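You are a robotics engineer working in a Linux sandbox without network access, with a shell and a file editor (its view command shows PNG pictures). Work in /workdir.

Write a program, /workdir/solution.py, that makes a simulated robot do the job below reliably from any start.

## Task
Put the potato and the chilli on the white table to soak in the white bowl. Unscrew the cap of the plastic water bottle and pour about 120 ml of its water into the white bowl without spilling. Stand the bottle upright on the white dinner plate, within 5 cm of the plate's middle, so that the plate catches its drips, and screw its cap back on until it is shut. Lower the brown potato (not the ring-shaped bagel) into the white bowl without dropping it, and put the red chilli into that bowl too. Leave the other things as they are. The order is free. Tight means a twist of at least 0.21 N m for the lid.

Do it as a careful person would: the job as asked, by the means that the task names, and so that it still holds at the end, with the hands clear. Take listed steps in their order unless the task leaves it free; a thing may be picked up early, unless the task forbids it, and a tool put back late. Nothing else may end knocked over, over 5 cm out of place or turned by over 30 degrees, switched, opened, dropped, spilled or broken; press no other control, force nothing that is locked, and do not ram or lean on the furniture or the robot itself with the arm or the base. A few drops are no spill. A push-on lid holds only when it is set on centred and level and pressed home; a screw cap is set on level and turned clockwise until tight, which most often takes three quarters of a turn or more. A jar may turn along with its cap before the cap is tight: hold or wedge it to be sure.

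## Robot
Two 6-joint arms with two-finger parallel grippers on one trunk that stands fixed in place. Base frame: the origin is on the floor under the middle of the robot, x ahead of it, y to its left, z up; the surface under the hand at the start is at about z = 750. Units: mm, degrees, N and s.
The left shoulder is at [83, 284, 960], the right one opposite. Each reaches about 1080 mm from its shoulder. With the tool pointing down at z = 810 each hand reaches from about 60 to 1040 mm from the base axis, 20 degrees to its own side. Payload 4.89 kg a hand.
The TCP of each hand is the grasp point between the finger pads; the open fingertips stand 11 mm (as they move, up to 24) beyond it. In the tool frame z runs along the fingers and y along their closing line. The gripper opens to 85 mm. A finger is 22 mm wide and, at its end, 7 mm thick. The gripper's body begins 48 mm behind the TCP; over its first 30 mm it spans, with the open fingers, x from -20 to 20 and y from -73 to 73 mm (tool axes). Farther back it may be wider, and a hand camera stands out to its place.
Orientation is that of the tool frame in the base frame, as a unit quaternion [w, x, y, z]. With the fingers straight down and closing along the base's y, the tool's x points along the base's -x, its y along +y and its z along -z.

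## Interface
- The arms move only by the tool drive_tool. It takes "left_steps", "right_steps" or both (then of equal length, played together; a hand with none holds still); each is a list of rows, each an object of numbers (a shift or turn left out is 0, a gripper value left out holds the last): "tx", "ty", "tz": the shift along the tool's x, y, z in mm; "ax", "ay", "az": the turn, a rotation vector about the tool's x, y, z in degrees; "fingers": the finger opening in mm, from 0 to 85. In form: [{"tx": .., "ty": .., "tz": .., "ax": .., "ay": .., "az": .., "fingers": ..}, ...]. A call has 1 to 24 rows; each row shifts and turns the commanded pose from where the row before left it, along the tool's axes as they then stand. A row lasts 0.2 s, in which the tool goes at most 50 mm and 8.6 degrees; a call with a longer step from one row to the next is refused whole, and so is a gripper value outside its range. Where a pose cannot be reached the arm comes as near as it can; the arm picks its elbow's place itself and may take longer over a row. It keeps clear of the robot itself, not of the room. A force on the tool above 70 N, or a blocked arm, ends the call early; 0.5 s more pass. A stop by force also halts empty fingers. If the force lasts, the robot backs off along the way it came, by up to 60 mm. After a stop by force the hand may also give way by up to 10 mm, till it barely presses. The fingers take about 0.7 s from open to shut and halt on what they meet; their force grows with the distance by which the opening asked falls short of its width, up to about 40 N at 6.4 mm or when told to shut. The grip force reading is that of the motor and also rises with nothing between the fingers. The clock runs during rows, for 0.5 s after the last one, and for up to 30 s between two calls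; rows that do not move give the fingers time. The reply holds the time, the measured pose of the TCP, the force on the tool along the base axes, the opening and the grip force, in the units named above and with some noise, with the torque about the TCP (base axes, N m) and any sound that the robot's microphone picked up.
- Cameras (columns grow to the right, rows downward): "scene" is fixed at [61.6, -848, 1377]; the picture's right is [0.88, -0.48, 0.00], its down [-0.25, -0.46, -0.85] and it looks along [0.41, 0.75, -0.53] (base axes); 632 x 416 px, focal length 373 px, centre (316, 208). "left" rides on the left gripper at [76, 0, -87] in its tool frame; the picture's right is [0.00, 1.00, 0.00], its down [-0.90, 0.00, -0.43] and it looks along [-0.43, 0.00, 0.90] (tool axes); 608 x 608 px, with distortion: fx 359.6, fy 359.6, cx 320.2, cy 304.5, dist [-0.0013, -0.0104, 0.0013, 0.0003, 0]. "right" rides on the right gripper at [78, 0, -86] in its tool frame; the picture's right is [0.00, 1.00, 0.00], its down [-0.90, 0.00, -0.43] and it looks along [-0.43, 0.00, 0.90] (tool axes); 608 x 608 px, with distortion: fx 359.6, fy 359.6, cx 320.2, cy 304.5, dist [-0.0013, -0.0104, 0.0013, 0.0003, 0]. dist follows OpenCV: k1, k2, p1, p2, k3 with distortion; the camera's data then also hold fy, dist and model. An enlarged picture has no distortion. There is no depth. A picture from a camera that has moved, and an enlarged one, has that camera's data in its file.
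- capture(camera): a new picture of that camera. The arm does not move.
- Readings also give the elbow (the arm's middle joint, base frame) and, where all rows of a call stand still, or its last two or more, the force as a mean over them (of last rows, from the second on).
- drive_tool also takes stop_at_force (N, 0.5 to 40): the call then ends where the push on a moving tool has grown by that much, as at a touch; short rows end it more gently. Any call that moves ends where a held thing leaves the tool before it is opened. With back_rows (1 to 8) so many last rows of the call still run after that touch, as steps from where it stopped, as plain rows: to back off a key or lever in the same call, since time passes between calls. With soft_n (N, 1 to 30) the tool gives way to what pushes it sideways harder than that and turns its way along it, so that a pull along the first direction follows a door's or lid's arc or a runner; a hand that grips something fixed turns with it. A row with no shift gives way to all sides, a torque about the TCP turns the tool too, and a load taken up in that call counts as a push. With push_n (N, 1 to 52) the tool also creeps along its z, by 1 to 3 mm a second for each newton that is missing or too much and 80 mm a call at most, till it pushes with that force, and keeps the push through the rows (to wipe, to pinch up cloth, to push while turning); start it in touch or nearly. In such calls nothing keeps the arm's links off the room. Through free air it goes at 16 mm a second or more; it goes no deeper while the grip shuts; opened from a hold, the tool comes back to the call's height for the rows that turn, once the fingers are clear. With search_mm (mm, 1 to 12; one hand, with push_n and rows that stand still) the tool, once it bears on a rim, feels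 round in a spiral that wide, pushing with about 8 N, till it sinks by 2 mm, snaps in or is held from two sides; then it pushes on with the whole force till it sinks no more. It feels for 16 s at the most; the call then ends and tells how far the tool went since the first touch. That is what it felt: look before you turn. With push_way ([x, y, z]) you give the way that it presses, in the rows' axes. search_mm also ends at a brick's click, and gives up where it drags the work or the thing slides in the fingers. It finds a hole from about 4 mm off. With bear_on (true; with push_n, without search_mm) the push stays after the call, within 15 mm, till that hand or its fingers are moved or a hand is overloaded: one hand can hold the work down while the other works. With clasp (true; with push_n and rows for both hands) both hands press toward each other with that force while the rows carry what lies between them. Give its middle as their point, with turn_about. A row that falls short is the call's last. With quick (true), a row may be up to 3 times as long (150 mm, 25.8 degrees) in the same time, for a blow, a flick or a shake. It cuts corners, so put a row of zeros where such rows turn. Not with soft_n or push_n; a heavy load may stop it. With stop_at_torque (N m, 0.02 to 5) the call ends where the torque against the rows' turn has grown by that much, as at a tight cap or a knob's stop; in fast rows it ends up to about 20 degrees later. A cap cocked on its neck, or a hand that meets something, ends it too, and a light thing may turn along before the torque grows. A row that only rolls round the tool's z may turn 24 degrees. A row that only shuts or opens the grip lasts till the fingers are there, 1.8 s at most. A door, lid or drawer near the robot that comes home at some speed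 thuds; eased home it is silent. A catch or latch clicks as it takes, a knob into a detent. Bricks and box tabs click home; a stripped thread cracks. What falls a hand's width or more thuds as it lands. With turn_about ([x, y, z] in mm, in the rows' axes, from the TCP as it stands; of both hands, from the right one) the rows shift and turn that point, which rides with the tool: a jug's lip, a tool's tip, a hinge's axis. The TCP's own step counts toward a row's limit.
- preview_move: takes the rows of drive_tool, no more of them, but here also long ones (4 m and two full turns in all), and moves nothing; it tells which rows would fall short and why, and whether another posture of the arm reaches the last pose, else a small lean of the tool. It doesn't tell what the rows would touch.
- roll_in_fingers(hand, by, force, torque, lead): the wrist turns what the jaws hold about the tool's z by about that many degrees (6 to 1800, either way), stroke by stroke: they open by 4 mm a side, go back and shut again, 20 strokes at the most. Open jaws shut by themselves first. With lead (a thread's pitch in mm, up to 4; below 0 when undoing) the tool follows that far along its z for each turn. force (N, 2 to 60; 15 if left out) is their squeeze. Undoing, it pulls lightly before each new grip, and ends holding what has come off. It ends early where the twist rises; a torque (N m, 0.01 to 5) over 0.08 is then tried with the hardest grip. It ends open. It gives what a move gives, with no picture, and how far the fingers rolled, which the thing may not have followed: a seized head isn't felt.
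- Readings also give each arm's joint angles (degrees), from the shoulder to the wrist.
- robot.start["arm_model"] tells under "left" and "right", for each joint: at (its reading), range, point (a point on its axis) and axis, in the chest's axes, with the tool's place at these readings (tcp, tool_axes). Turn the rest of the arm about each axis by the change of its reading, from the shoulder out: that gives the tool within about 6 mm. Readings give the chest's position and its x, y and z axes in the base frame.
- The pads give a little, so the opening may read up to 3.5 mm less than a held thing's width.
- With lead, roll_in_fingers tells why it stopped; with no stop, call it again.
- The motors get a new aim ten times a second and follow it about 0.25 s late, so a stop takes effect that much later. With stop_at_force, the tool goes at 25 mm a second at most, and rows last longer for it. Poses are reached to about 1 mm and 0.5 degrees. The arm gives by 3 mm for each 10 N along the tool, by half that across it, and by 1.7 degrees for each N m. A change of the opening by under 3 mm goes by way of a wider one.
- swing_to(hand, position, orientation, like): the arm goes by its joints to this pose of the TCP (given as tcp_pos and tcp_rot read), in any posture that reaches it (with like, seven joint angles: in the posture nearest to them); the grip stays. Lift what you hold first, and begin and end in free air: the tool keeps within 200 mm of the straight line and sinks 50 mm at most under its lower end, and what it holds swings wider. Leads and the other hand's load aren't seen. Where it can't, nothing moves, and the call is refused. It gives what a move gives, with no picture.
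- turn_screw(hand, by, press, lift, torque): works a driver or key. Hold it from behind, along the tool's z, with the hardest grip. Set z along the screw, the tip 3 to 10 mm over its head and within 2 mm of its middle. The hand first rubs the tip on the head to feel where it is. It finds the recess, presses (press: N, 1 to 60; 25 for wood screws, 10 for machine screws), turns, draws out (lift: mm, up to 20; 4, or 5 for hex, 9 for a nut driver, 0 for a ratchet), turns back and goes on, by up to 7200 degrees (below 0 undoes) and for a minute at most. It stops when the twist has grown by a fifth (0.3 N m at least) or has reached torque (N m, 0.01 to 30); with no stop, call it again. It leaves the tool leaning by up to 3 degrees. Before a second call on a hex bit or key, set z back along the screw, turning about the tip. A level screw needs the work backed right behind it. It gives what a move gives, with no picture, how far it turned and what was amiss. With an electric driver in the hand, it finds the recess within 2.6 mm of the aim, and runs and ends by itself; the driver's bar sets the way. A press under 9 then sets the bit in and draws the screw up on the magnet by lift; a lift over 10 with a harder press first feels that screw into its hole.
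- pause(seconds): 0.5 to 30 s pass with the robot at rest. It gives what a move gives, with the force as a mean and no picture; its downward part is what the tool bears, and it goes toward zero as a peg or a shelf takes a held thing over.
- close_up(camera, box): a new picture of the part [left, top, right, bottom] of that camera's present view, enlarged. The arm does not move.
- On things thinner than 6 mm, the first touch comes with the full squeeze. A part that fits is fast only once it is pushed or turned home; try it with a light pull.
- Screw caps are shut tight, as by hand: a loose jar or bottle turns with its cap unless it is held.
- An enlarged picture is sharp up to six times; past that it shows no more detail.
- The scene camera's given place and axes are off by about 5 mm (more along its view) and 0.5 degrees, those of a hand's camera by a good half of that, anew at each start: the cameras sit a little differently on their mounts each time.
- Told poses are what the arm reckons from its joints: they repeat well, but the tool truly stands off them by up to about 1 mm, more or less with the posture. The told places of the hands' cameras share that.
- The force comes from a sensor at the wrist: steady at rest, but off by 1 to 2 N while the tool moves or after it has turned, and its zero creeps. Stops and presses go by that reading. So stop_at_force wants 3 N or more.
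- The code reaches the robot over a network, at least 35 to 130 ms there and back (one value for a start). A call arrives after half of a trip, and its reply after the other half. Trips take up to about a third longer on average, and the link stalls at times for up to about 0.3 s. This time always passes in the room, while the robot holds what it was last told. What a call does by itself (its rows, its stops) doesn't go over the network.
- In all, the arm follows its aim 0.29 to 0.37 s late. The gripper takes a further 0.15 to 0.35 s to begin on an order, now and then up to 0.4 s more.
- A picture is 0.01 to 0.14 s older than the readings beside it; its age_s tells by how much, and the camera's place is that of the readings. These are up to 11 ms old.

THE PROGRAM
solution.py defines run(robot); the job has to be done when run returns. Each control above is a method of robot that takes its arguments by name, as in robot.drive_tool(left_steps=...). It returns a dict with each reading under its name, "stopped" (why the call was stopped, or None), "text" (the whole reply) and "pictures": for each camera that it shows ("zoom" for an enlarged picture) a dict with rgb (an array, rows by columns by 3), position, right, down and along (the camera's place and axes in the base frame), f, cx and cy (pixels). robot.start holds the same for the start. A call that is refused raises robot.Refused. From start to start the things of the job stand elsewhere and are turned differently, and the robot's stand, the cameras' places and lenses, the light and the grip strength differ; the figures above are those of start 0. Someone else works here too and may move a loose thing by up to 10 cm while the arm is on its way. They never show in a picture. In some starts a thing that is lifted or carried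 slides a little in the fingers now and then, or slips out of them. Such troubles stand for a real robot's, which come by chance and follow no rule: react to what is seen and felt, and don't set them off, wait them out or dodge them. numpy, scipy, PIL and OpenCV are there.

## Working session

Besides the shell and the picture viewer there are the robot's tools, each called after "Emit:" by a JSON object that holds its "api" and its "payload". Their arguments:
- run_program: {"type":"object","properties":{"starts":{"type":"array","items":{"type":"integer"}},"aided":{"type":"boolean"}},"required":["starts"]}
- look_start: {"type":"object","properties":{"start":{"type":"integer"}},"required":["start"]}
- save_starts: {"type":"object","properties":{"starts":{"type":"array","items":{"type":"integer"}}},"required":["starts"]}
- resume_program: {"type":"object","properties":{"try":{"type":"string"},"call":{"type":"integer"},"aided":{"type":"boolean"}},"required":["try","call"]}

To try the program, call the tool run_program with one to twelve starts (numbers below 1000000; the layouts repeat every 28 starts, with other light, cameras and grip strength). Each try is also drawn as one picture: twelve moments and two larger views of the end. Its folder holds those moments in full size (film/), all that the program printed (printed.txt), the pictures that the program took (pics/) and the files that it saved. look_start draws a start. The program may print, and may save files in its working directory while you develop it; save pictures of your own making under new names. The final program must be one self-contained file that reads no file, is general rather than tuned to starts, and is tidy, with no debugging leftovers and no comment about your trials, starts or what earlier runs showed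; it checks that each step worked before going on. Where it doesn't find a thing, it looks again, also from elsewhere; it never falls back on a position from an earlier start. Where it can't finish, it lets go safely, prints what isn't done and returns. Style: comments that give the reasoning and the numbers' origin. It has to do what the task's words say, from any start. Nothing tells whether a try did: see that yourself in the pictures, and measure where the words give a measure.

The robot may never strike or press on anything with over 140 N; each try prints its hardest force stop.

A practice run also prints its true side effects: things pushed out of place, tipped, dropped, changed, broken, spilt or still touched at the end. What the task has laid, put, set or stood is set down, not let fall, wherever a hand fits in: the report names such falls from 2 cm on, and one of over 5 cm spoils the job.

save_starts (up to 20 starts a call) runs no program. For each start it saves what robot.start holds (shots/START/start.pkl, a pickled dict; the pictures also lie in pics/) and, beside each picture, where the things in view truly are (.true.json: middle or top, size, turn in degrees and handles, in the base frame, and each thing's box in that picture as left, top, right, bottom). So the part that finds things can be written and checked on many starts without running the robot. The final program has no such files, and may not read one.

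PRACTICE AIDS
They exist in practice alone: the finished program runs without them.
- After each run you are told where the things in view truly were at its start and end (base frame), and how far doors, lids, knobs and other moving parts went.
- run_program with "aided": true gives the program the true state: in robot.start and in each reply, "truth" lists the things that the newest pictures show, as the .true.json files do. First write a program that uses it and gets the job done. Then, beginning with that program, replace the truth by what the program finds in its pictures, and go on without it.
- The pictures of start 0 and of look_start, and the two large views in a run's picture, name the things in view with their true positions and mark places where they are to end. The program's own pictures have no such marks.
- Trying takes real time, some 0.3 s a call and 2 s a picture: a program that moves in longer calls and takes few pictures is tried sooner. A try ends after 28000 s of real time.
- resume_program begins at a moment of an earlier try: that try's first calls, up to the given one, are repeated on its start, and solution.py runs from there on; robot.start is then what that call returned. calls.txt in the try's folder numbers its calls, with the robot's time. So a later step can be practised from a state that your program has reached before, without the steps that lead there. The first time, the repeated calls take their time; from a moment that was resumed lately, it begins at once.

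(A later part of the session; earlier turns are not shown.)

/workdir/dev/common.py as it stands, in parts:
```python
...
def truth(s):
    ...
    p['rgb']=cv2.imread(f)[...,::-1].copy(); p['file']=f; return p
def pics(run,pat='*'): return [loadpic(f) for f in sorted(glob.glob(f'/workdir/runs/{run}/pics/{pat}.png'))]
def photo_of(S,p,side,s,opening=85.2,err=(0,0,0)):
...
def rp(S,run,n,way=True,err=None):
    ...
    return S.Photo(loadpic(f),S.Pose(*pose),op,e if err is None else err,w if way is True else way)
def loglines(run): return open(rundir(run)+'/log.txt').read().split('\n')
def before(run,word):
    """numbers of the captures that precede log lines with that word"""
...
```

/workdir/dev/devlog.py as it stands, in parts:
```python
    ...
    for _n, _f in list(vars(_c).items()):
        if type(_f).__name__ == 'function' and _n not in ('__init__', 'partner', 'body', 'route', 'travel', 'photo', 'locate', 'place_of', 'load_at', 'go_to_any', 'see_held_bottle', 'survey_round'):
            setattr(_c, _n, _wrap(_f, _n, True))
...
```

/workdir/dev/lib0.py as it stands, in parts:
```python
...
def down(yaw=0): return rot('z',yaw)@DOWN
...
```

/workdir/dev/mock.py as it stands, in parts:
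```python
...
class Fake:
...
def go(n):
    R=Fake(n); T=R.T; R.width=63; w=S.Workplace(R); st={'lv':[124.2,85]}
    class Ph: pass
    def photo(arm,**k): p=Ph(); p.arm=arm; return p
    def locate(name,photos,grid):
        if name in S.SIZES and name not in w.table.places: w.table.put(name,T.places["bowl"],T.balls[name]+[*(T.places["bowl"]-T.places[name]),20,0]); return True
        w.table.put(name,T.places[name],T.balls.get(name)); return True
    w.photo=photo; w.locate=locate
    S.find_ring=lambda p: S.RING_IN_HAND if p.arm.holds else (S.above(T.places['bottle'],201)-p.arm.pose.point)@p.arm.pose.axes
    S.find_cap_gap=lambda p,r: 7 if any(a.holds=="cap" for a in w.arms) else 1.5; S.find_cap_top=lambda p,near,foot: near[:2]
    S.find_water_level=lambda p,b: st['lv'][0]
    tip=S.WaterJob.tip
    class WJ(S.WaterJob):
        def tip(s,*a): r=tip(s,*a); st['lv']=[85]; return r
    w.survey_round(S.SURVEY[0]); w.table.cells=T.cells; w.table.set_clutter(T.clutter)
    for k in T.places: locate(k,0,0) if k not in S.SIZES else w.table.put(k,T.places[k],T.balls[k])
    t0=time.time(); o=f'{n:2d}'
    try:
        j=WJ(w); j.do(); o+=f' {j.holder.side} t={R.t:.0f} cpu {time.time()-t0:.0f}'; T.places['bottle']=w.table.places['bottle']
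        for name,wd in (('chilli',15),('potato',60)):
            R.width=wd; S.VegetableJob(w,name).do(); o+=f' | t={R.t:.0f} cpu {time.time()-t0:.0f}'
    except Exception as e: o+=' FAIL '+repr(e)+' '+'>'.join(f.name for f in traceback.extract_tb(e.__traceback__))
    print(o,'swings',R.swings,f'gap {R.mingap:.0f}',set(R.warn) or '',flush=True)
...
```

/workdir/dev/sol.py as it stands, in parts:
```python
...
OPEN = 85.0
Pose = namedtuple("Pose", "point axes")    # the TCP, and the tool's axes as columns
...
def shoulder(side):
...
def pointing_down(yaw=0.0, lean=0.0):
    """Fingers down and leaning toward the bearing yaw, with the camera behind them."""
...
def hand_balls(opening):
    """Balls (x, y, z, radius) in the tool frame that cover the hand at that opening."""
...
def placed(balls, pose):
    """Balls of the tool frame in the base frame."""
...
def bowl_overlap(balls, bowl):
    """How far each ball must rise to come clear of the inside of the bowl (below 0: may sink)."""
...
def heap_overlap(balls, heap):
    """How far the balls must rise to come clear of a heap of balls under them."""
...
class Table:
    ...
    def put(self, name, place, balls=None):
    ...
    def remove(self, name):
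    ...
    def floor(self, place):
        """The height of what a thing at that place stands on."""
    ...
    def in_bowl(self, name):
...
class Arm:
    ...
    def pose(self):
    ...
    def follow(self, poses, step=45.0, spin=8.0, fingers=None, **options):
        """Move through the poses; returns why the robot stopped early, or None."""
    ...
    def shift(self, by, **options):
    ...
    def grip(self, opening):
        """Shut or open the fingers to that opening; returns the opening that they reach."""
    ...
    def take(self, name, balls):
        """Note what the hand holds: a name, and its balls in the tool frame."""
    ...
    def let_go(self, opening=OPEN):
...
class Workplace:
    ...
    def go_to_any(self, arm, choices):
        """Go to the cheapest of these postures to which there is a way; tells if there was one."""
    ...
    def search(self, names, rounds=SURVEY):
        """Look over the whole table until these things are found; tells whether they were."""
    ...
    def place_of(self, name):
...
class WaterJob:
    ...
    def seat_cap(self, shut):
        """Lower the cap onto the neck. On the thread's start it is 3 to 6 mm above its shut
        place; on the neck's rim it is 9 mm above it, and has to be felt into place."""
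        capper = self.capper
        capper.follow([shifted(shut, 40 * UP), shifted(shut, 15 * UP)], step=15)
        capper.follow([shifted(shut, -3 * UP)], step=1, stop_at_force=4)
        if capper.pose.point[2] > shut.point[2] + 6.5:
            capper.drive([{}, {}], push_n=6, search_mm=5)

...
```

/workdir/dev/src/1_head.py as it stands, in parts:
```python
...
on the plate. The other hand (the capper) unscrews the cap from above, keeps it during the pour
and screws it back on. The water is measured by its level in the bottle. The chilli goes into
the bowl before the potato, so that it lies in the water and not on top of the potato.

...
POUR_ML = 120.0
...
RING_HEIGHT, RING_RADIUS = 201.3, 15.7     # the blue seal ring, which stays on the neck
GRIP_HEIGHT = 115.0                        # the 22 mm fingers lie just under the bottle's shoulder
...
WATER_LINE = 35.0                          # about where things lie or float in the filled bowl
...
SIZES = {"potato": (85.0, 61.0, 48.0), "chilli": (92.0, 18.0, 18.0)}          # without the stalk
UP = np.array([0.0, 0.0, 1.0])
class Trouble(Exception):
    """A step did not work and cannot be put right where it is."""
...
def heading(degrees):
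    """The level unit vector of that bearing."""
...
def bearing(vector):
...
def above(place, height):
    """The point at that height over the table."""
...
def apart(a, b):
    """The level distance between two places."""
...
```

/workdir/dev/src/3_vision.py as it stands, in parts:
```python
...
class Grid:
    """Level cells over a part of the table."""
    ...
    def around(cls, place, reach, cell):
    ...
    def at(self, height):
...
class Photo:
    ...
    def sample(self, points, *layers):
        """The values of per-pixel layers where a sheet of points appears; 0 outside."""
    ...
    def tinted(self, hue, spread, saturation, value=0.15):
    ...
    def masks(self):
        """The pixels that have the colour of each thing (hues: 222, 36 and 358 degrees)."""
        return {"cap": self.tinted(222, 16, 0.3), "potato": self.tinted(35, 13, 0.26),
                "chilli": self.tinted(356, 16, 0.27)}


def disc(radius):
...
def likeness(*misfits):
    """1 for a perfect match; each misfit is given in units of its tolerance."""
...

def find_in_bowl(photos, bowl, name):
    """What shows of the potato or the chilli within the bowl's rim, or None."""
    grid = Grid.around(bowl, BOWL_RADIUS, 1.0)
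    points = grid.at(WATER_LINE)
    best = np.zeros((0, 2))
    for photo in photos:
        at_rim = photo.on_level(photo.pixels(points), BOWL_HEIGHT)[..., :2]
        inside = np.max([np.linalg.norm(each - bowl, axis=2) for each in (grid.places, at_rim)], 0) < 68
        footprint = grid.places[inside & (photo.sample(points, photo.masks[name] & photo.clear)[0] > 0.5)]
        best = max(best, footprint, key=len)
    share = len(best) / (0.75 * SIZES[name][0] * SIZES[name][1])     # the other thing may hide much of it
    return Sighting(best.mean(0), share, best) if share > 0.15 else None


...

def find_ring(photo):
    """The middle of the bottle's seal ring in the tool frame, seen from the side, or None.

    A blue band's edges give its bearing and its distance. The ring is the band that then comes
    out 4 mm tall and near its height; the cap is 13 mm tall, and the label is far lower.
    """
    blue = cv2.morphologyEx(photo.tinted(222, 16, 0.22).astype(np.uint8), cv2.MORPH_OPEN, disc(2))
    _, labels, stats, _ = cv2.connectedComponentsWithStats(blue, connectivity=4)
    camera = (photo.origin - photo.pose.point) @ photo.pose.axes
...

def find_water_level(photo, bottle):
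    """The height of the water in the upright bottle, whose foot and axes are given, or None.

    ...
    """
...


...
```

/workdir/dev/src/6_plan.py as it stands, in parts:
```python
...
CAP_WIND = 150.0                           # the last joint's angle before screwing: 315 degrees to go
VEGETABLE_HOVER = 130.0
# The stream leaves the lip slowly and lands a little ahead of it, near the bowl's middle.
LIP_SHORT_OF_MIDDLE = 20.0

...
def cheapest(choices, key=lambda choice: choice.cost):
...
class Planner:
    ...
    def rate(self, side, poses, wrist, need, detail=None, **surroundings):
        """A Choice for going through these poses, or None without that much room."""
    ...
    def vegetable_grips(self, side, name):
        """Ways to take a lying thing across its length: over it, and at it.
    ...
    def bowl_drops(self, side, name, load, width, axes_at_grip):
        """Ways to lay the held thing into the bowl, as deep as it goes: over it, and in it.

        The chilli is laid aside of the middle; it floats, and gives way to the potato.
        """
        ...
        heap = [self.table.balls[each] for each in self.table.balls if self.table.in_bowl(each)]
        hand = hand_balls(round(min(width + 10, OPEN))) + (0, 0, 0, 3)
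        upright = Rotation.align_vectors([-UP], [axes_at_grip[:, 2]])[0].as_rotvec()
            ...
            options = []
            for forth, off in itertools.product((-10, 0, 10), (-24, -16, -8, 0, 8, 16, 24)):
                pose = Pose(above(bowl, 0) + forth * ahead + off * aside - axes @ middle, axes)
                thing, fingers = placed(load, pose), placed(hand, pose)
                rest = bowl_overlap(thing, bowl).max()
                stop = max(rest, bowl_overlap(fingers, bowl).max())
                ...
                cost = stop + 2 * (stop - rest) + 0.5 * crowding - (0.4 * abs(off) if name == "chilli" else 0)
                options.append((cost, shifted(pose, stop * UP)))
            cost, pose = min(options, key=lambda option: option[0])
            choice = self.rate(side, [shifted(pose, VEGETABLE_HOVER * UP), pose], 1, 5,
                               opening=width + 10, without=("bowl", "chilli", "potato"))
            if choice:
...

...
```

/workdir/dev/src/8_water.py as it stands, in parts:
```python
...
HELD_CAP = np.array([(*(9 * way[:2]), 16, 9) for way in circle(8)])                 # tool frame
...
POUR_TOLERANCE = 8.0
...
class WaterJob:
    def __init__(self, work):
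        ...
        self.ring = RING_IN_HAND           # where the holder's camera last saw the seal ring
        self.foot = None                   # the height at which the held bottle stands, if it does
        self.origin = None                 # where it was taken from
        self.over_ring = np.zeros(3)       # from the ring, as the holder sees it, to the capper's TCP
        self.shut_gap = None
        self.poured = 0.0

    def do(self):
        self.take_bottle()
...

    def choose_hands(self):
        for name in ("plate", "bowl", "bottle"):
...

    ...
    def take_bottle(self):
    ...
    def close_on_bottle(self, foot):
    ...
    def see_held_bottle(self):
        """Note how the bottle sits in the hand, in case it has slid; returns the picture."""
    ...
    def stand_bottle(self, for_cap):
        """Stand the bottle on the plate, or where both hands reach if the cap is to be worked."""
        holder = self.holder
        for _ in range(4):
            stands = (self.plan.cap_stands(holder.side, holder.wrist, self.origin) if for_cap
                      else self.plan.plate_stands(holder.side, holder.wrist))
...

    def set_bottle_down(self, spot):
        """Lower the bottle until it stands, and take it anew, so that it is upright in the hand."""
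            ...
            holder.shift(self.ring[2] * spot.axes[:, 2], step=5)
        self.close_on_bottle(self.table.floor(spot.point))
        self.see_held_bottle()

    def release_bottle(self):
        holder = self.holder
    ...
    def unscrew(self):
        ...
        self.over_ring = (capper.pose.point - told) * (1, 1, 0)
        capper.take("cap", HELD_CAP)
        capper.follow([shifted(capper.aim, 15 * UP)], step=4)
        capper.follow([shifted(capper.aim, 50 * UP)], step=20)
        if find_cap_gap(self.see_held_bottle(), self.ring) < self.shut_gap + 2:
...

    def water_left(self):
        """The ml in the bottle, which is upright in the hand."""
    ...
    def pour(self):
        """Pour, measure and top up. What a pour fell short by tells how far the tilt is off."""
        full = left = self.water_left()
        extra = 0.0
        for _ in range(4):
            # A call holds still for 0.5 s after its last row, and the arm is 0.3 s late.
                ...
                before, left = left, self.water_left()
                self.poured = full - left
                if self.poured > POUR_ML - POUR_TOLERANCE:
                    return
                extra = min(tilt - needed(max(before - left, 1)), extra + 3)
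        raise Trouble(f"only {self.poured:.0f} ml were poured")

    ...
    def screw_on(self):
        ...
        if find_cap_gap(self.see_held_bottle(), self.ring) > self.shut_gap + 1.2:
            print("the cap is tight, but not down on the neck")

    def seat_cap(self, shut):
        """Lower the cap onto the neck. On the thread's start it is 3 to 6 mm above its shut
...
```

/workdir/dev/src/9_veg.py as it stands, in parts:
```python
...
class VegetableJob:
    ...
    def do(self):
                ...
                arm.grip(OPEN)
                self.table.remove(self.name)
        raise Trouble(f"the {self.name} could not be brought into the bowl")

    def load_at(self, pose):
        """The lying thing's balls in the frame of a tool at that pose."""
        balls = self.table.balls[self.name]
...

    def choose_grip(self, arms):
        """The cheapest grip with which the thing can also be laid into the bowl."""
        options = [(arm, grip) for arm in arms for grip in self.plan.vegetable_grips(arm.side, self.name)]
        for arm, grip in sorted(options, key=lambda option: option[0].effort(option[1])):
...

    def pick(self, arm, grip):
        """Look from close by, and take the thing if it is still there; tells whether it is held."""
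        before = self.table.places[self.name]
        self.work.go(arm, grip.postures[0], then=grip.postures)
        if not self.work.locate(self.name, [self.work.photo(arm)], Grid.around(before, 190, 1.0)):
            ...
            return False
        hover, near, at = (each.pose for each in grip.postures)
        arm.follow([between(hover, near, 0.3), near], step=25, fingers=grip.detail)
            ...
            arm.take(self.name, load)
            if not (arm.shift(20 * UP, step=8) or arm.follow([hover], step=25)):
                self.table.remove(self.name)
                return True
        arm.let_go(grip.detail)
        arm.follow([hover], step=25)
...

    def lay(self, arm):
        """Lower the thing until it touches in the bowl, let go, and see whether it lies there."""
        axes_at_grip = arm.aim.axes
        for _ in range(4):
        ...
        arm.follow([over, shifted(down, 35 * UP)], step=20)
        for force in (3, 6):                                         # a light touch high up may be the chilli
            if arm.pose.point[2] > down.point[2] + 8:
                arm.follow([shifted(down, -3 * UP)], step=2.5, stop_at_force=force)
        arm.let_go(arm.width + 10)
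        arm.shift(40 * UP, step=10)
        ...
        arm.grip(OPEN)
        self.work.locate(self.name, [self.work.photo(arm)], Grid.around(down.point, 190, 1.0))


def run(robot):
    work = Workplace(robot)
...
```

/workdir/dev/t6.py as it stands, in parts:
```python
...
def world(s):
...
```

View /workdir/view/s.png

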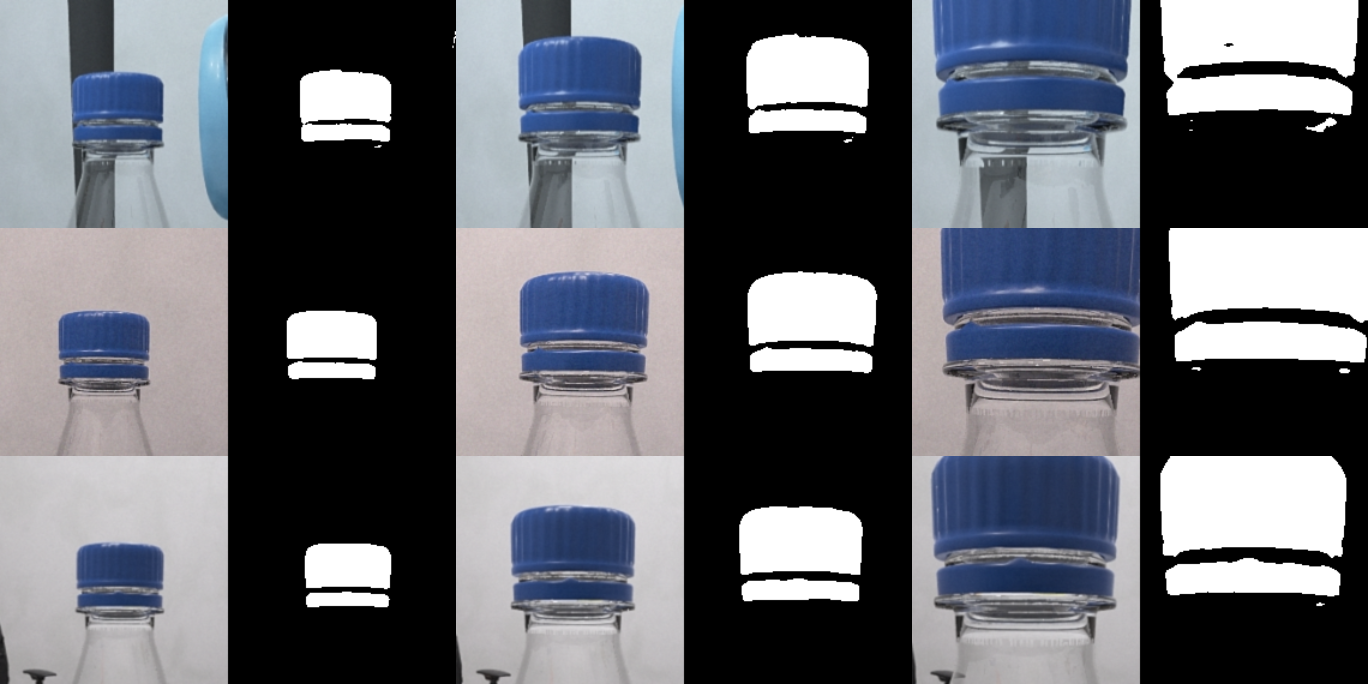

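```bash
cd /workdir/dev; python - <<'E'
p='src/3_vision.py'; s=open(p).read()
a=s.index("def find_ring"); b=s.index("def find_water_level")
s=s[:a]+'''def blue_bands(photo):
    """The pixels of each whole blue patch; patches that barely touch are also given singly."""
    blue = photo.masks["neck"].astype(np.uint8)
    for radius in (2, 5, 8):
        _, labels, stats, _ = cv2.connectedComponentsWithStats(
            cv2.morphologyEx(blue, cv2.MORPH_OPEN, disc(radius)), connectivity=4)
        for label in np.flatnonzero((stats[:, cv2.CC_STAT_TOP] > 0) & (stats[:, cv2.CC_STAT_WIDTH] > 30)):
            yield np.argwhere(labels == label)[:, ::-1]


def find_ring(photo):
    """The middle of the bottle's seal ring in the tool frame, seen from the side, or None.

    A blue band's edges give its bearing and its distance. The ring is the band that then comes
    out 4 mm tall and near its height; the cap is 13 mm tall, and the label is far lower.
    """
    camera = (photo.origin - photo.pose.point) @ photo.pose.axes
    best, best_score = None, 0.03
    for pixels in blue_bands(photo):
        rays = photo.rays(pixels) @ photo.pose.axes
        angles = np.arctan2(rays[:, 1], rays[:, 2])
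        middle = (angles.min() + angles.max()) / 2
        distance = RING_RADIUS / np.sin(np.ptp(angles) / 2)
        to_front = distance * np.cos(angles - middle) - np.sqrt(
            np.maximum(RING_RADIUS ** 2 - (distance * np.sin(angles - middle)) ** 2, 0))
        heights = camera[0] + to_front * rays[:, 0] / np.hypot(rays[:, 1], rays[:, 2])
        low, height, high = np.percentile(heights, (25, 50, 75))
        for tall, over, trust in ((4.3, 0, 1), (13, 9.8, 0.3), (19, 7.5, 0.3)):  # ring, cap, or both
            score = trust * likeness(np.log(2 * (high - low) / tall) / 0.2,
                                     (height - over - RING_HEIGHT + GRIP_HEIGHT) / 15)
            if score > best_score:
                best_score = score
                best = np.array([height - over, camera[1] + distance * np.sin(middle),
                                 camera[2] + distance * np.cos(middle)])
    return best


def find_cap_gap(photo, ring):
    """How many mm of bare neck show between the seal ring and the cap: 7 without a cap."""
    points = ring + np.stack(np.meshgrid(np.arange(0, 9, 0.1), np.arange(-5, 6), -RING_RADIUS), -1)[:, :, 0]
    blue, = photo.sample(photo.pose.point + points @ photo.pose.axes.T, photo.masks["neck"])
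    return float(9 * (1 - blue.mean()))


'''+s[b:]
s=s.replace('''"potato": self.tinted(35, 13, 0.26),
                "chilli"''','''"neck": self.tinted(222, 16, 0.22, 0.1),
                "potato": self.tinted(35, 13, 0.26), "chilli"''')
open(p,'w').write(s)

p='src/1_head.py'; s=open(p).read()
s=s.replace('''The chilli goes into
the bowl before the potato, so that it lies in the water and not on top of the potato.''','''Then the potato is
lowered into the bowl a little to one side, and the chilli into the water beside it.''')
open(p,'w').write(s)

p='src/6_plan.py'; s=open(p).read()
a=s.index("                rest = bowl_overlap"); b=s.index("                options.append")
s=s[:a]+'''                rest = max(bowl_overlap(thing, bowl).max(), WATER_LINE - 5)
                stop = max([rest, bowl_overlap(fingers, bowl).max()]
                           + [heap_overlap(part, each) for each in heap for part in (thing, fingers)])
                cost = stop + 0.5 * (stop - rest) - (0 if heap else 0.9 * min(abs(off), 16))
'''+s[b:]
s=s.replace("The chilli is laid aside of the middle; it floats, and gives way to the potato.","The first thing is laid aside of the middle, to leave space for the second.")
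s=s.replace("itertools.product((-10, 0, 10), (-24, -16, -8, 0, 8, 16, 24))","itertools.product((-8, 0, 8), range(-42, 43, 6))")
s=s.replace("hand = hand_balls(round(min(width + 10, OPEN))) + (0, 0, 0, 3)","hand = hand_balls(round(min(width + RELEASE, OPEN))) + (0, 0, 0, 2)").replace("opening=width + 10,","opening=width + RELEASE,")
s=s.replace("VEGETABLE_HOVER = 130.0\n","VEGETABLE_HOVER = 130.0\nRELEASE = 9.0                              # opening by that much frees a thing and still fits the bowl\n")
open(p,'w').write(s)

p='src/9_veg.py'; s=open(p).read()
s=s.replace("arm.let_go(arm.width + 10)","arm.let_go(arm.width + RELEASE)").replace("# a light touch high up may be the chilli","# a light touch high up may be only noise")
a=s.index("def run(")
s=s[:a]+'''    def give_up(self):
        """Lay a thing that is still held back where it was taken."""
        for arm in self.work.arms:
            if arm.holds == self.name:
                self.work.go(arm, self.grip.postures[0], then=self.grip.postures)
                arm.follow([self.grip.postures[-1].pose], step=5, stop_at_force=4)
                arm.let_go(self.grip.detail)
                arm.follow([self.grip.postures[0].pose], step=25)


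def attempt(step):
    """Take a step; returns the Trouble that ended it, or None."""
    try:
        step()
    except Trouble as trouble:
        return trouble
    return None


def run(robot):
    work = Workplace(robot)
    trouble = attempt(work.first_survey)
    if trouble:
        print(f"Nothing is done: {trouble}.")
        return
    for job in (WaterJob(work), VegetableJob(work, "potato"), VegetableJob(work, "chilli")):
        # A job goes on from wherever it got to, so it is worth taking up again.
        trouble = attempt(job.do) and attempt(job.do) and attempt(job.do)
        if trouble:
            attempt(job.give_up)
            print(f"Not done: {job.undone()} ({trouble}).")
    attempt(work.clear_hands)
'''
s=s.replace("        self.work.locate(self.name, [self.work.photo(arm)], Grid.around(down.point, 190, 1.0))\n\n\n","        self.work.locate(self.name, [self.work.photo(arm)], Grid.around(down.point, 190, 1.0))\n\n")
a=s.index("    def do(self)"); b=s.index("    def load_at")
s=s[:a].rstrip('\n')+'''
        self.grip = None

    def undone(self):
        return f"putting the {self.name} into the bowl"

    def do(self):
        for _ in range(5):
            arm = next((arm for arm in self.work.arms if arm.holds == self.name), None)
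            if arm is None:
                self.work.place_of("bowl")
                self.work.place_of(self.name)
                if self.table.in_bowl(self.name):
                    return
                arm, self.grip = self.choose_grip()
            try:
                if arm.holds or self.pick(arm):
                    self.lay(arm)
            except Slipped:
                self.table.remove(self.name)
                arm.shift(30 * UP, step=15)
        raise Trouble("it kept getting away")

'''+s[b:]
s=s.replace("def choose_grip(self, arms):","def choose_grip(self):").replace("options = [(arm, grip) for arm in arms for grip in self.plan.vegetable_grips(arm.side, self.name)]","options = [(arm, grip) for arm in self.work.arms if not arm.holds\n                   for grip in self.plan.vegetable_grips(arm.side, self.name)]")
s=s.replace("def pick(self, arm, grip):","def pick(self, arm):").replace("self.work.go(arm, grip.postures[0], then=grip.postures)","self.work.go(arm, self.grip.postures[0], then=self.grip.postures)")
s=s.replace("        hover, near, at = (each","        self.grip = grip\n        hover, near, at = (each")
s=s.replace('''            if not (arm.shift(20 * UP, step=8) or arm.follow([hover], step=25)):
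                self.table.remove(self.name)
                return True
''','''            self.table.remove(self.name)
            arm.shift(20 * UP, step=8)
            arm.follow([hover], step=25)
            return True
''').replace("axes_at_grip = arm.aim.axes","axes_at_grip = self.grip.postures[-1].pose.axes")
open(p,'w').write(s)

p='src/8_water.py'; s=open(p).read()
a=s.index("        self.poured = 0.0"); b=s.index("    def choose_hands")
s=s[:a]+'''        self.full = None                   # the ml in the bottle before the pour
        self.poured = 0.0
        self.shut = True
        self.on_plate = False

    def undone(self):
        return ", ".join(what for what, done in (
            (f"pouring the water ({self.poured:.0f} ml are in the bowl)", self.enough_poured),
            ("shutting the bottle", self.shut), ("standing it on the plate", self.on_plate)) if not done)

    @property
    def enough_poured(self):
        return self.poured > POUR_ML - POUR_TOLERANCE

    def do(self):
        """The cap is taken off and put on at the same spot, so that the arms' errors cancel."""
        if self.holder is None or not self.holder.holds:
            self.take_bottle()
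        if not self.enough_poured:
            if self.shut:
                self.stand_bottle(for_cap=True)
                self.unscrew()
            self.pour()
        self.put_away()

    def put_away(self):
        if not self.shut:
            self.stand_bottle(for_cap=True)
            self.screw_on()
        if not self.on_plate:
            self.stand_bottle(for_cap=False)
        self.release_bottle()

    def give_up(self):
        """Leave the bottle standing, shut and on the plate if that can be, and the cap beside it."""
        if self.holder is None:
            return
        if self.holder.holds and attempt(self.put_away) and self.holder.holds:
            if not self.on_plate and attempt(partial(self.stand_bottle, for_cap=False)):
                self.work.go(self.holder, self.grip.postures[-1])
                self.set_bottle_down(self.grip.postures[3].pose)
            self.release_bottle()
        if self.capper.holds:
            plate = self.table.places["plate"]
            spot = above(plate + 105 * heading(bearing(shoulder(self.capper.side)[:2] - plate))[:2], 80)
            self.work.go_to_any(self.capper, filter(None, (
                self.plan.rate(self.capper.side, [Pose(spot, pointing_down(yaw))], 1, 10, opening=45)
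                for yaw in range(0, 360, 30))))
            if apart(self.capper.pose.point, spot) < 10:
                self.capper.shift(-60 * UP, step=3, stop_at_force=3)
                self.capper.let_go(45)

'''+s[b:]
s=s.replace('''        self.close_on_bottle(self.table.floor(spot.point))
        self.see_held_bottle()
''','''        self.close_on_bottle(self.table.floor(spot.point))
        self.see_held_bottle()
        self.on_plate = apart(holder.pose.point, self.table.places["plate"]) < 42
''')
s=s.replace("            self.foot = None\n","            self.foot, self.on_plate = None, False\n")
s=s.replace('''        capper.take("cap", HELD_CAP)
''','''        capper.take("cap", HELD_CAP)
        self.shut = False
''')
s=s.replace('''        full = left = self.water_left()
        extra = 0.0
''','''        left, extra = self.water_left(), 0.0
        self.full = self.full or left
        self.poured = self.full - left
''').replace("self.poured = full - left","self.poured = self.full - left").replace('''                if self.poured > POUR_ML - POUR_TOLERANCE:
                    return
''','').replace('''        for _ in range(4):
            # A call holds''','''        for _ in range(5):
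            if self.enough_poured:
                return
            # A call holds''').replace('''f"only {self.poured:.0f} ml were poured"''','"the water does not run"')
s=s.replace('''            print("the cap is tight, but not down on the neck")
''','''            print("the cap is tight, but not down on the neck")
        self.shut = True
''')
open(p,'w').write(s)
E
sed -i "s/(('chilli',15),('potato',60))/(('potato',60),('chilli',18))/" mock.py; sed -i "s/'load_at', /'load_at', 'undone', /" devlog.py
./build.sh /dev/null; python mock.py "[9,14]"; python - <<'E'
from t6 import *
for s in (14,0,3,9):
    run=f'007_start{s}'; P=[rp(S,run,n) for n in before(run,'find_ring')]; B=S.above(truth(s)['lid']['centre'],201.3)
    print([S.find_ring(p)-(B-p.pose.point)@p.pose.axes for p in P[:3]],[round(S.find_cap_gap(p,S.find_ring(p)),1) for p in P[2:8]])
for s in (2,4,6,10,14):
    t=world(s); P=S.Planner(t); o=''
    for n in ('potato','chilli'):
        c,side=min([(c,side) for side in S.SIDES for c in P.vegetable_grips(side,n)],key=lambda x:x[0].cost); at=c.postures[-1].pose
        b=t.balls[n]; load=np.c_[(b[:,:3]-at.point)@at.axes,b[:,3]]; t.remove(n); t0=time.time()
        d=S.cheapest(P.bowl_drops(side,n,load,S.SIZES[n][1],at.axes)); B=S.placed(load,d.postures[1].pose); m=B[:9 if n=='chilli' else 99,:3].mean(0)
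        o+=f" {n} off {S.apart(m,t.places['bowl']):.0f} h {m[2]-750:.0f} span {np.ptp(B[:,2]):.0f} {time.time()-t0:.1f}s"
        B[:,2]=784; t.put(n,m,B)
    print(s,o)
E
```

```text
 9 left t=168 cpu 12 | t=194 cpu 13 | t=223 cpu 16 swings 2 gap 48 
14 left t=151 cpu 10 | t=178 cpu 11 | t=203 cpu 16 swings 2 gap 48 
[array([-1.3,  0.9,  8.9]), array([-1.2,  0.9,  4.5]), array([-1.4,  1.1,  2.5])] [1.8, 1.8, 1.8, 1.8, 7.0, 6.9]
[array([-2.2, -1.6,  1.1]), array([-2.6, -1.1, -1.8]), array([-2.5, -1. , -0.2])] [1.5, 1.5, 1.5, 1.4, 7.0, 7.1]
[array([-0.3, -0.4,  3.3]), array([-0.2, -0.3,  2.6]), array([-0.5, -0.1,  1.4])] [1.6, 1.5, 1.5, 1.5, 6.9, 7.0]
[array([-1.6, -3.7,  7.5]), array([-1.8, -3.3,  5.4]), array([-2.1, -3.3,  3.5])] [1.6, 1.6, 1.6, 1.6, 7.0, 7.0]
2  potato off 12 h 41 span 6 1.0s chilli off 34 h 52 span 0 0.4s
4  potato off 0 h 34 span 0 0.3s chilli off 42 h 59 span 28 1.7s
6  potato off 0 h 34 span 0 0.4s chilli off 34 h 63 span 50 1.6s
10  potato off 18 h 36 span 0 1.0s chilli off 34 h 49 span 0 0.4s
14  potato off 0 h 34 span 0 0.3s chilli off 34 h 59 span 25 1.6s
```

Emit:
{"api": "run_program", "payload": {"starts": [100,101,102,103,104,105,106,107,108,109,110,111], "aided": true}}

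```text
start 100: the program ran to its end; ended at 282 s after 117 calls; force stops 0; side effects: none; picture: runs/009_start100/film.png
truly, at the start (base frame, mm): still water bottle middle [590.0, 322.0, 856.0], turned -158.0 degrees; cereal bowl middle [510.0, 33.0, 784.0], turned 144.0 degrees; dinner plate middle [586.0, -285.0, 762.0], turned 140.0 degrees; potato middle [741.0, 310.0, 774.0], turned 172.0 degrees; chilli middle [725.0, 36.0, 759.0], turned 16.0 degrees; lid middle [590.0, 322.0, 960.0], turned -158.0 degrees
truly, at the end (base frame, mm): still water bottle middle [586.0, -284.0, 863.0], turned 143.0 degrees; cereal bowl middle [508.0, 32.0, 784.0], turned 144.0 degrees; dinner plate middle [586.0, -285.0, 762.0], turned 140.0 degrees; potato middle [499.0, 30.0, 782.0], turned 111.0 degrees; chilli middle [538.0, 61.0, 792.0], turned 99.0 degrees; lid middle [586.0, -284.0, 966.0], turned -158.0 degrees; cross screwdriver middle [760.0, 560.0, 765.0], turned 8.0 degrees; carrot middle [740.0, -600.0, 766.0], turned 75.0 degrees
truly, parts that move: laptop power button slides from 0 (shut) to 2 (open) mm: -0 at the start, -0 to -0 on the way, -0 at the end
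calls 117 wall 1081 = water_left 363.4 = water_left 235.0

start 101: the program ran to its end; ended at 317 s after 127 calls; force stops 0; side effects: none; picture: runs/009_start101/film.png
truly, at the start (base frame, mm): still water bottle middle [702.0, 302.0, 856.0], turned 2.0 degrees; cereal bowl middle [586.0, 107.0, 784.0], turned 120.0 degrees; dinner plate middle [793.0, -335.0, 762.0], turned 105.0 degrees; potato middle [1043.0, 211.0, 774.0], turned 1.0 degrees; chilli middle [827.0, 72.0, 759.0], turned 132.0 degrees; lid middle [702.0, 302.0, 960.0], turned 2.0 degrees; wide usb plug middle [796.0, 338.0, 753.0], turned -140.0 degrees
truly, at the end (base frame, mm): still water bottle middle [780.0, -320.0, 863.0], turned -56.0 degrees; cereal bowl middle [586.0, 106.0, 784.0], turned 120.0 degrees; dinner plate middle [793.0, -335.0, 762.0], turned 105.0 degrees; potato middle [576.0, 112.0, 783.0], turned 21.0 degrees; chilli middle [592.0, 79.0, 787.0], turned 11.0 degrees
truly, parts that move: laptop power button slides from 0 (shut) to 2 (open) mm: -0 at the start, -0 to -0 on the way, -0 at the end
calls 127 wall 1107 = water_left 365.7 = water_left 238.0

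start 102: the program ran to its end; ended at 283 s after 118 calls; force stops 0; side effects: none; picture: runs/009_start102/film.png
truly, at the start (base frame, mm): still water bottle middle [539.0, 395.0, 856.0], turned 73.0 degrees; cereal bowl middle [504.0, 35.0, 784.0], turned 156.0 degrees; dinner plate middle [642.0, -304.0, 762.0], turned -64.0 degrees; potato middle [802.0, 207.0, 774.0], turned 176.0 degrees; chilli middle [725.0, 93.0, 759.0], turned 124.0 degrees; lid middle [539.0, 395.0, 960.0], turned 73.0 degrees
truly, at the end (base frame, mm): still water bottle middle [640.0, -304.0, 863.0], turned 4.0 degrees; cereal bowl middle [503.0, 32.0, 784.0], turned 157.0 degrees; dinner plate middle [642.0, -304.0, 762.0], turned -63.0 degrees; potato middle [502.0, 25.0, 782.0], turned 174.0 degrees; chilli middle [508.0, 63.0, 788.0], turned 170.0 degrees; lid middle [640.0, -304.0, 966.0], turned 62.0 degrees; wide usb plug middle [746.0, 388.0, 753.0], turned -140.0 degrees; carrot middle [790.0, -600.0, 766.0], turned 75.0 degrees
truly, parts that move: laptop power button slides from 0 (shut) to 2 (open) mm: -0 at the start, -0 to -0 on the way, -0 at the end
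calls 118 wall 1175 = water_left 364.2 = water_left 240.3

start 103: the program ran to its end; ended at 276 s after 117 calls; force stops 0; side effects: none; picture: runs/009_start103/film.png
truly, at the start (base frame, mm): still water bottle middle [538.0, 303.0, 856.0], turned 117.0 degrees; cereal bowl middle [662.0, 61.0, 784.0], turned 90.0 degrees; dinner plate middle [562.0, -304.0, 762.0], turned -125.0 degrees; potato middle [641.0, 405.0, 774.0], turned 113.0 degrees; chilli middle [804.0, 138.0, 759.0], turned 118.0 degrees; lid middle [538.0, 303.0, 960.0], turned 116.0 degrees; wide usb plug middle [746.0, 388.0, 753.0], turned -140.0 degrees
truly, at the end (base frame, mm): still water bottle middle [560.0, -304.0, 863.0], turned 57.0 degrees; cereal bowl middle [661.0, 60.0, 784.0], turned 91.0 degrees; dinner plate middle [562.0, -304.0, 762.0], turned -124.0 degrees; potato middle [670.0, 64.0, 782.0], turned 112.0 degrees; chilli middle [635.0, 53.0, 786.0], turned -77.0 degrees; lid middle [560.0, -304.0, 966.0], turned 114.0 degrees; cross screwdriver middle [810.0, 560.0, 765.0], turned 8.0 degrees; carrot middle [790.0, -600.0, 766.0], turned 75.0 degrees
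calls 117 wall 1122 = water_left 362.6 = water_left 236.5

start 104: the program ran to its end; ended at 295 s after 118 calls; force stops 0; side effects: none; picture: runs/009_start104/film.png
truly, at the start (base frame, mm): still water bottle middle [579.0, 137.0, 856.0], turned 59.0 degrees; cereal bowl middle [411.0, -8.0, 784.0], turned 42.0 degrees; dinner plate middle [495.0, -364.0, 762.0], turned -142.0 degrees; potato middle [559.0, 323.0, 774.0], turned 124.0 degrees; chilli middle [965.0, 4.0, 759.0], turned 7.0 degrees; lid middle [579.0, 137.0, 960.0], turned 59.0 degrees; wide usb plug middle [646.0, 288.0, 753.0], turned -140.0 degrees; cross screwdriver middle [710.0, 460.0, 765.0], turned 8.0 degrees
truly, at the end (base frame, mm): still water bottle middle [494.0, -365.0, 863.0], turned 9.0 degrees; cereal bowl middle [410.0, -8.0, 784.0], turned 45.0 degrees; dinner plate middle [495.0, -364.0, 762.0], turned -142.0 degrees; potato middle [419.0, -1.0, 782.0], turned 125.0 degrees; chilli middle [388.0, -18.0, 785.0], turned -66.0 degrees; lid middle [494.0, -365.0, 966.0], turned 69.0 degrees; carrot middle [690.0, -700.0, 766.0], turned 75.0 degrees; apple middle [820.0, -640.0, 783.0], turned 30.0 degrees
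calls 118 wall 1185 = water_left 364.9 = water_left 246.4

start 105: the program ran to its end; ended at 285 s after 127 calls; force stops 0; side effects: none; picture: runs/009_start105/film.png
truly, at the start (base frame, mm): still water bottle middle [485.0, 236.0, 856.0], turned 139.0 degrees; cereal bowl middle [595.0, 29.0, 784.0], turned 92.0 degrees; dinner plate middle [619.0, -313.0, 762.0], turned 20.0 degrees; potato middle [696.0, 300.0, 774.0], turned 4.0 degrees; chilli middle [788.0, 188.0, 759.0], turned 153.0 degrees; lid middle [485.0, 236.0, 960.0], turned 139.0 degrees; wide usb plug middle [746.0, 388.0, 753.0], turned -140.0 degrees
truly, at the end (base frame, mm): still water bottle middle [618.0, -312.0, 863.0], turned 80.0 degrees; cereal bowl middle [594.0, 29.0, 784.0], turned 93.0 degrees; dinner plate middle [619.0, -313.0, 762.0], turned 20.0 degrees; potato middle [598.0, 35.0, 782.0], turned -35.0 degrees; chilli middle [572.0, 2.0, 797.0], turned 127.0 degrees; lid middle [618.0, -312.0, 966.0], turned 139.0 degrees; wide usb plug middle [746.0, 388.0, 753.0], turned -140.0 degrees
calls 127 wall 1042 = water_left 363.4 = water_left 237.2

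start 106: the program ran to its end; ended at 306 s after 129 calls; force stops 0; side effects: none; picture: runs/009_start106/film.png
truly, at the start (base frame, mm): still water bottle middle [422.0, 164.0, 856.0], turned 159.0 degrees; cereal bowl middle [683.0, 30.0, 784.0], turned 3.0 degrees; dinner plate middle [517.0, -537.0, 762.0], turned 12.0 degrees; potato middle [611.0, 372.0, 774.0], turned -146.0 degrees; chilli middle [683.0, 161.0, 759.0], turned 167.0 degrees; lid middle [422.0, 164.0, 960.0], turned 159.0 degrees; wide usb plug middle [696.0, 338.0, 753.0], turned -140.0 degrees; cross screwdriver middle [760.0, 510.0, 765.0], turned 8.0 degrees
truly, at the end (base frame, mm): still water bottle middle [517.0, -537.0, 863.0], turned 36.0 degrees; cereal bowl middle [685.0, 29.0, 784.0], turned 3.0 degrees; dinner plate middle [517.0, -537.0, 762.0], turned 12.0 degrees; potato middle [679.0, 37.0, 782.0], turned -146.0 degrees; chilli middle [700.0, 6.0, 787.0], turned 33.0 degrees; lid middle [517.0, -537.0, 966.0], turned 96.0 degrees
truly, parts that move: laptop lid turns from 0 (shut) to 125 (open) degrees: 108.1 at the start, 108.1 to 108.1 on the way, 108.1 at the end; laptop power button slides from 0 (shut) to 2 (open) mm: -0 at the start, -0 to -0 on the way, -0 at the end
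calls 129 wall 1094 = water_left 364.9 = water_left 240.3

start 107: the program ran to its end; ended at 270 s after 118 calls; force stops 0; side effects: none; picture: runs/009_start107/film.png
truly, at the start (base frame, mm): still water bottle middle [794.0, 207.0, 856.0], turned -40.0 degrees; cereal bowl middle [542.0, 26.0, 784.0], turned 82.0 degrees; dinner plate middle [701.0, -315.0, 762.0], turned -1.0 degrees; potato middle [582.0, 443.0, 774.0], turned 8.0 degrees; chilli middle [799.0, 29.0, 759.0], turned -110.0 degrees; lid middle [794.0, 207.0, 960.0], turned -40.0 degrees; wide usb plug middle [746.0, 438.0, 753.0], turned -140.0 degrees
truly, at the end (base frame, mm): still water bottle middle [699.0, -314.0, 863.0], turned -90.0 degrees; cereal bowl middle [539.0, 24.0, 784.0], turned 81.0 degrees; dinner plate middle [701.0, -315.0, 762.0], turned -1.0 degrees; potato middle [529.0, 19.0, 782.0], turned -74.0 degrees; chilli middle [562.0, 6.0, 812.0], turned -155.0 degrees; lid middle [699.0, -314.0, 966.0], turned -31.0 degrees
calls 118 wall 1057 = water_left 363.4 = water_left 231.1

start 108: the program ran to its end; ended at 304 s after 130 calls; force stops 0; side effects: none; picture: runs/009_start108/film.png
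truly, at the start (base frame, mm): still water bottle middle [482.0, 33.0, 856.0], turned 99.0 degrees; cereal bowl middle [620.0, 49.0, 784.0], turned 80.0 degrees; dinner plate middle [691.0, -276.0, 762.0], turned -91.0 degrees; potato middle [722.0, 286.0, 774.0], turned 22.0 degrees; chilli middle [782.0, 146.0, 759.0], turned -1.0 degrees; lid middle [482.0, 33.0, 960.0], turned 99.0 degrees; wide usb plug middle [746.0, 388.0, 753.0], turned -140.0 degrees
truly, at the end (base frame, mm): still water bottle middle [689.0, -278.0, 863.0], turned 66.0 degrees; cereal bowl middle [620.0, 50.0, 784.0], turned 80.0 degrees; dinner plate middle [691.0, -276.0, 762.0], turned -91.0 degrees; potato middle [623.0, 59.0, 782.0], turned -19.0 degrees; chilli middle [629.0, 19.0, 790.0], turned 1.0 degrees; lid middle [689.0, -278.0, 966.0], turned 121.0 degrees; wide usb plug middle [746.0, 388.0, 753.0], turned -140.0 degrees; carrot middle [790.0, -600.0, 766.0], turned 75.0 degrees
calls 129 wall 1068 = water_left 362.6 = water_left 230.4

start 109: the program ran to its end; ended at 284 s after 117 calls; force stops 0; side effects: none; picture: runs/009_start109/film.png
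truly, at the start (base frame, mm): still water bottle middle [540.0, 297.0, 856.0], turned 12.0 degrees; cereal bowl middle [616.0, 64.0, 784.0], turned -86.0 degrees; dinner plate middle [576.0, -445.0, 762.0], turned 5.0 degrees; potato middle [833.0, 289.0, 774.0], turned 166.0 degrees; chilli middle [756.0, -143.0, 759.0], turned -146.0 degrees; lid middle [540.0, 297.0, 960.0], turned 12.0 degrees; wide usb plug middle [746.0, 388.0, 753.0], turned -140.0 degrees; cross screwdriver middle [810.0, 560.0, 765.0], turned 8.0 degrees
truly, at the end (base frame, mm): still water bottle middle [573.0, -443.0, 863.0], turned -69.0 degrees; cereal bowl middle [616.0, 64.0, 784.0], turned -86.0 degrees; dinner plate middle [576.0, -445.0, 762.0], turned 5.0 degrees; potato middle [624.0, 72.0, 782.0], turned 125.0 degrees; chilli middle [595.0, 48.0, 787.0], turned -53.0 degrees; lid middle [573.0, -443.0, 966.0], turned -10.0 degrees
calls 117 wall 1033 = water_left 363.4 = water_left 221.2

start 110: the program ran to its end; ended at 275 s after 118 calls; force stops 0; side effects: none; picture: runs/009_start110/film.png
truly, at the start (base frame, mm): still water bottle middle [607.0, 275.0, 856.0], turned 120.0 degrees; cereal bowl middle [525.0, 13.0, 784.0], turned 48.0 degrees; dinner plate middle [647.0, -313.0, 762.0], turned -63.0 degrees; potato middle [841.0, 292.0, 774.0], turned -160.0 degrees; chilli middle [797.0, 150.0, 759.0], turned 171.0 degrees; lid middle [607.0, 275.0, 960.0], turned 120.0 degrees
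truly, at the end (base frame, mm): still water bottle middle [646.0, -311.0, 863.0], turned 61.0 degrees; cereal bowl middle [524.0, 14.0, 784.0], turned 51.0 degrees; dinner plate middle [647.0, -313.0, 762.0], turned -63.0 degrees; potato middle [523.0, 5.0, 782.0], turned -158.0 degrees; chilli middle [515.0, 45.0, 789.0], turned -165.0 degrees; lid middle [646.0, -311.0, 966.0], turned 120.0 degrees; cross screwdriver middle [810.0, 560.0, 765.0], turned 8.0 degrees
calls 118 wall 1108 = water_left 361.9 = water_left 226.5

start 111: the program ran to its end; ended at 293 s after 118 calls; force stops 0; side effects: none; picture: runs/009_start111/film.png
truly, at the start (base frame, mm): still water bottle middle [580.0, 132.0, 856.0], turned -135.0 degrees; cereal bowl middle [347.0, -12.0, 784.0], turned -167.0 degrees; dinner plate middle [444.0, -297.0, 762.0], turned -88.0 degrees; potato middle [717.0, 300.0, 774.0], turned 90.0 degrees; chilli middle [887.0, 107.0, 759.0], turned 58.0 degrees; lid middle [580.0, 132.0, 960.0], turned -135.0 degrees; wide usb plug middle [546.0, 388.0, 753.0], turned -140.0 degrees; cross screwdriver middle [610.0, 560.0, 765.0], turned 8.0 degrees; raisin bagel middle [710.0, 143.0, 769.0]
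truly, at the end (base frame, mm): still water bottle middle [443.0, -298.0, 863.0], turned -155.0 degrees; cereal bowl middle [347.0, -12.0, 784.0], turned -167.0 degrees; dinner plate middle [444.0, -297.0, 762.0], turned -88.0 degrees; potato middle [345.0, -4.0, 782.0], turned 10.0 degrees; chilli middle [344.0, -40.0, 787.0], turned -8.0 degrees; lid middle [443.0, -298.0, 966.0], turned -97.0 degrees; apple middle [720.0, -540.0, 783.0], turned 30.0 degrees
truly, parts that move: clamp release lever turns from 0 (shut) to 20 (open) degrees: -0 at the start, -0 to -0 on the way, -0 at the end
calls 118 wall 1156 = water_left 364.9 = water_left 235.7
```

```bash
cd /workdir/dev; cat > st.py <<'E'
import sys,re
from common import *
for d in sorted(glob.glob('/workdir/runs/'+sys.argv[1])):
    L=[re.sub(r'\[ +','[',re.sub(' +',' ',l.strip())) for l in open(d+'/log.txt')]; o=d.split('start')[1]
    if sys.argv[2]=='pour':
        w=[float(l.split()[-1]) for l in L if l.startswith('= water_left')]
        for i,l in enumerate(L):
            if l.startswith('> tip'): o+=' '+L[i+1].split()[2]+l[5:]+' '+' '.join(x[12:] for x in L[i:i+8] if 'find_ring' in x)+' '+str([x.split()[2][1:]+':'+x.split()[3] for x in L[i:i+14] if x[0]=='#' and 'captu' not in x]).replace("'",'')
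        o+=f' => {[round(w[0]-x) for x in w[1:]]}'
    if sys.argv[2]=='steps':
        import collections
        c=collections.Counter(l.split()[1] for l in L if l.startswith('>'))
        base=dict(choose_hands=1,stand_bottle=2,set_bottle_down=2,look_again=5,tip=1,seat_cap=1,pick=2,lay=2,search=1,do=3,unscrew=1,give_up=0)
        o+=' '+str({k:c[k] for k in base if c[k]!=base[k]})+(' search_mm'*sum('search_mm' in l for l in L))+' '+' '.join(re.findall(r"rolled: (-?\d+)",' '.join(L)))+' '+' | '.join(l[:90] for l in L if 'None' in l and 'find_in_bowl' not in l and l[0]=='=' or l.startswith('!!'))+' '.join(l.split()[0]+l[l.index('TXT'):][:80] for l in L if 'TXT' in l)+' '.join(l.split()[0]+l[l.index('STOP'):][:120] for l in L if 'STOP' in l and not re.search('as much as was asked|come off|twist at the wrist rose to|it sank',l))
    print(o)
E
python st.py '009*' pour; python st.py '009*' steps; python sh.py 250 6 "009_start*:last@130,100,510,480"
```

```text
100 l (-15, -1, 127.0) 75.4 87.0 [83.9 -0.9 0.1] [84.2 -0.8 5.5] [15:t111, 5:t113, 24:t118, 1:t120, :t123, 19:t128] => [128]
101 l (-15, -1, 127.0) 75.3 86.9 [84.5 -1.8 0.5] [84.8 -1.2 5.6] [15:t117, 6:t119, 24:t125, 1:t126, :t130, 19:t134] => [128]
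102 l (-45, 1, 127.0) 75.4 87.0 [83.4 2. 0.5] [83.8 1.6 7.2] [15:t110, 6:t113, 24:t118, 1:t119, :t123, 19:t127] => [124]
103 l (-15, -1, 127.0) 75.5 87.0 [83.8 -0.2 -0.9] [83.2 -0.2 4.9] [16:t110, 5:t113, 24:t118, 1:t119, :t123, 19:t128] => [126]
104 l (-45, 1, 127.0) 75.4 86.9 [84.6 -2.1 -0.4] [84.7 -2.6 6.1] [15:t112, 5:t114, 24:t120, 1:t120, :t124, 19:t129] => [118]
105 r (30, 1, 127.0) 75.4 87.0 [85.1 0. 0.3] [85.7 -0.1 0.8] [15:t97, 5:t99, 24:t104, 1:t105, :t109, 19:t113] => [126]
106 r (60, 1, 127.0) 75.4 86.9 [83.2 1.3 0. ] [83.9 1.8 0.5] [16:t97, 5:t99, 24:t105, 1:t106, :t109, 19:t114] => [125]
107 l (-15, -1, 127.0) 75.4 87.0 [82.6 1.4 -0.1] [82.2 1.8 6.3] [15:t108, 5:t110, 24:t115, 1:t116, :t120, 19:t124] => [132]
108 l (-15, -1, 127.0) 75.5 87.0 [85.4 0.2 -0.3] [85.6 0.3 4.1] [16:t110, 5:t113, 24:t118, 1:t119, :t123, 19:t128] => [132]
109 l (-15, -1, 127.0) 75.4 87.0 [82.9 -0.6 0.2] [82.6 -0.5 5.4] [15:t114, 5:t116, 24:t122, 1:t123, :t127, 19:t131] => [142]
110 l (-15, -1, 127.0) 75.5 87.1 [86.4 -0.3 -0.7] [86.3 -0.4 4.3] [16:t108, 5:t110, 24:t115, 1:t116, :t120, 19:t124] => [135]
111 l (-60, 1, 127.0) 75.4 86.9 [83.7 0.2 -0.3] [84.2 -0.6 6.2] [16:t103, 5:t105, 24:t111, 1:t112, :t115, 19:t120] => [129]
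100 {} -330 38 
101 {'look_again': 7, 'pick': 4} search_mm -330 38 = locate potato None | = locate potato None
102 {} search_mm -330 39 
103 {} -330 38 
104 {} -330 39 
105 {'stand_bottle': 3, 'set_bottle_down': 3, 'look_again': 4} search_mm -330 38 
106 {'stand_bottle': 3, 'set_bottle_down': 3, 'look_again': 4} search_mm -330 38 = find_cap_top None
107 {} -330 39 
108 {'choose_hands': 2, 'do': 4} -330 37 !! park Trouble('swing_to was refused: it found no way there; nothing moved') | !! clear_hands Trouble('swing_to was refused: it found no way there; nothing moved') | !! release_bottle Trouble('swing_to was refused: it found no way there; nothing moved') | !! put_away Trouble('swing_to was refused: it found no way there; nothing moved') | !! do Trouble('swing_to was refused: it found no way there; nothing moved')
109 {} -330 38 
110 {} -330 38 
111 {} search_mm -330 39 
12
```

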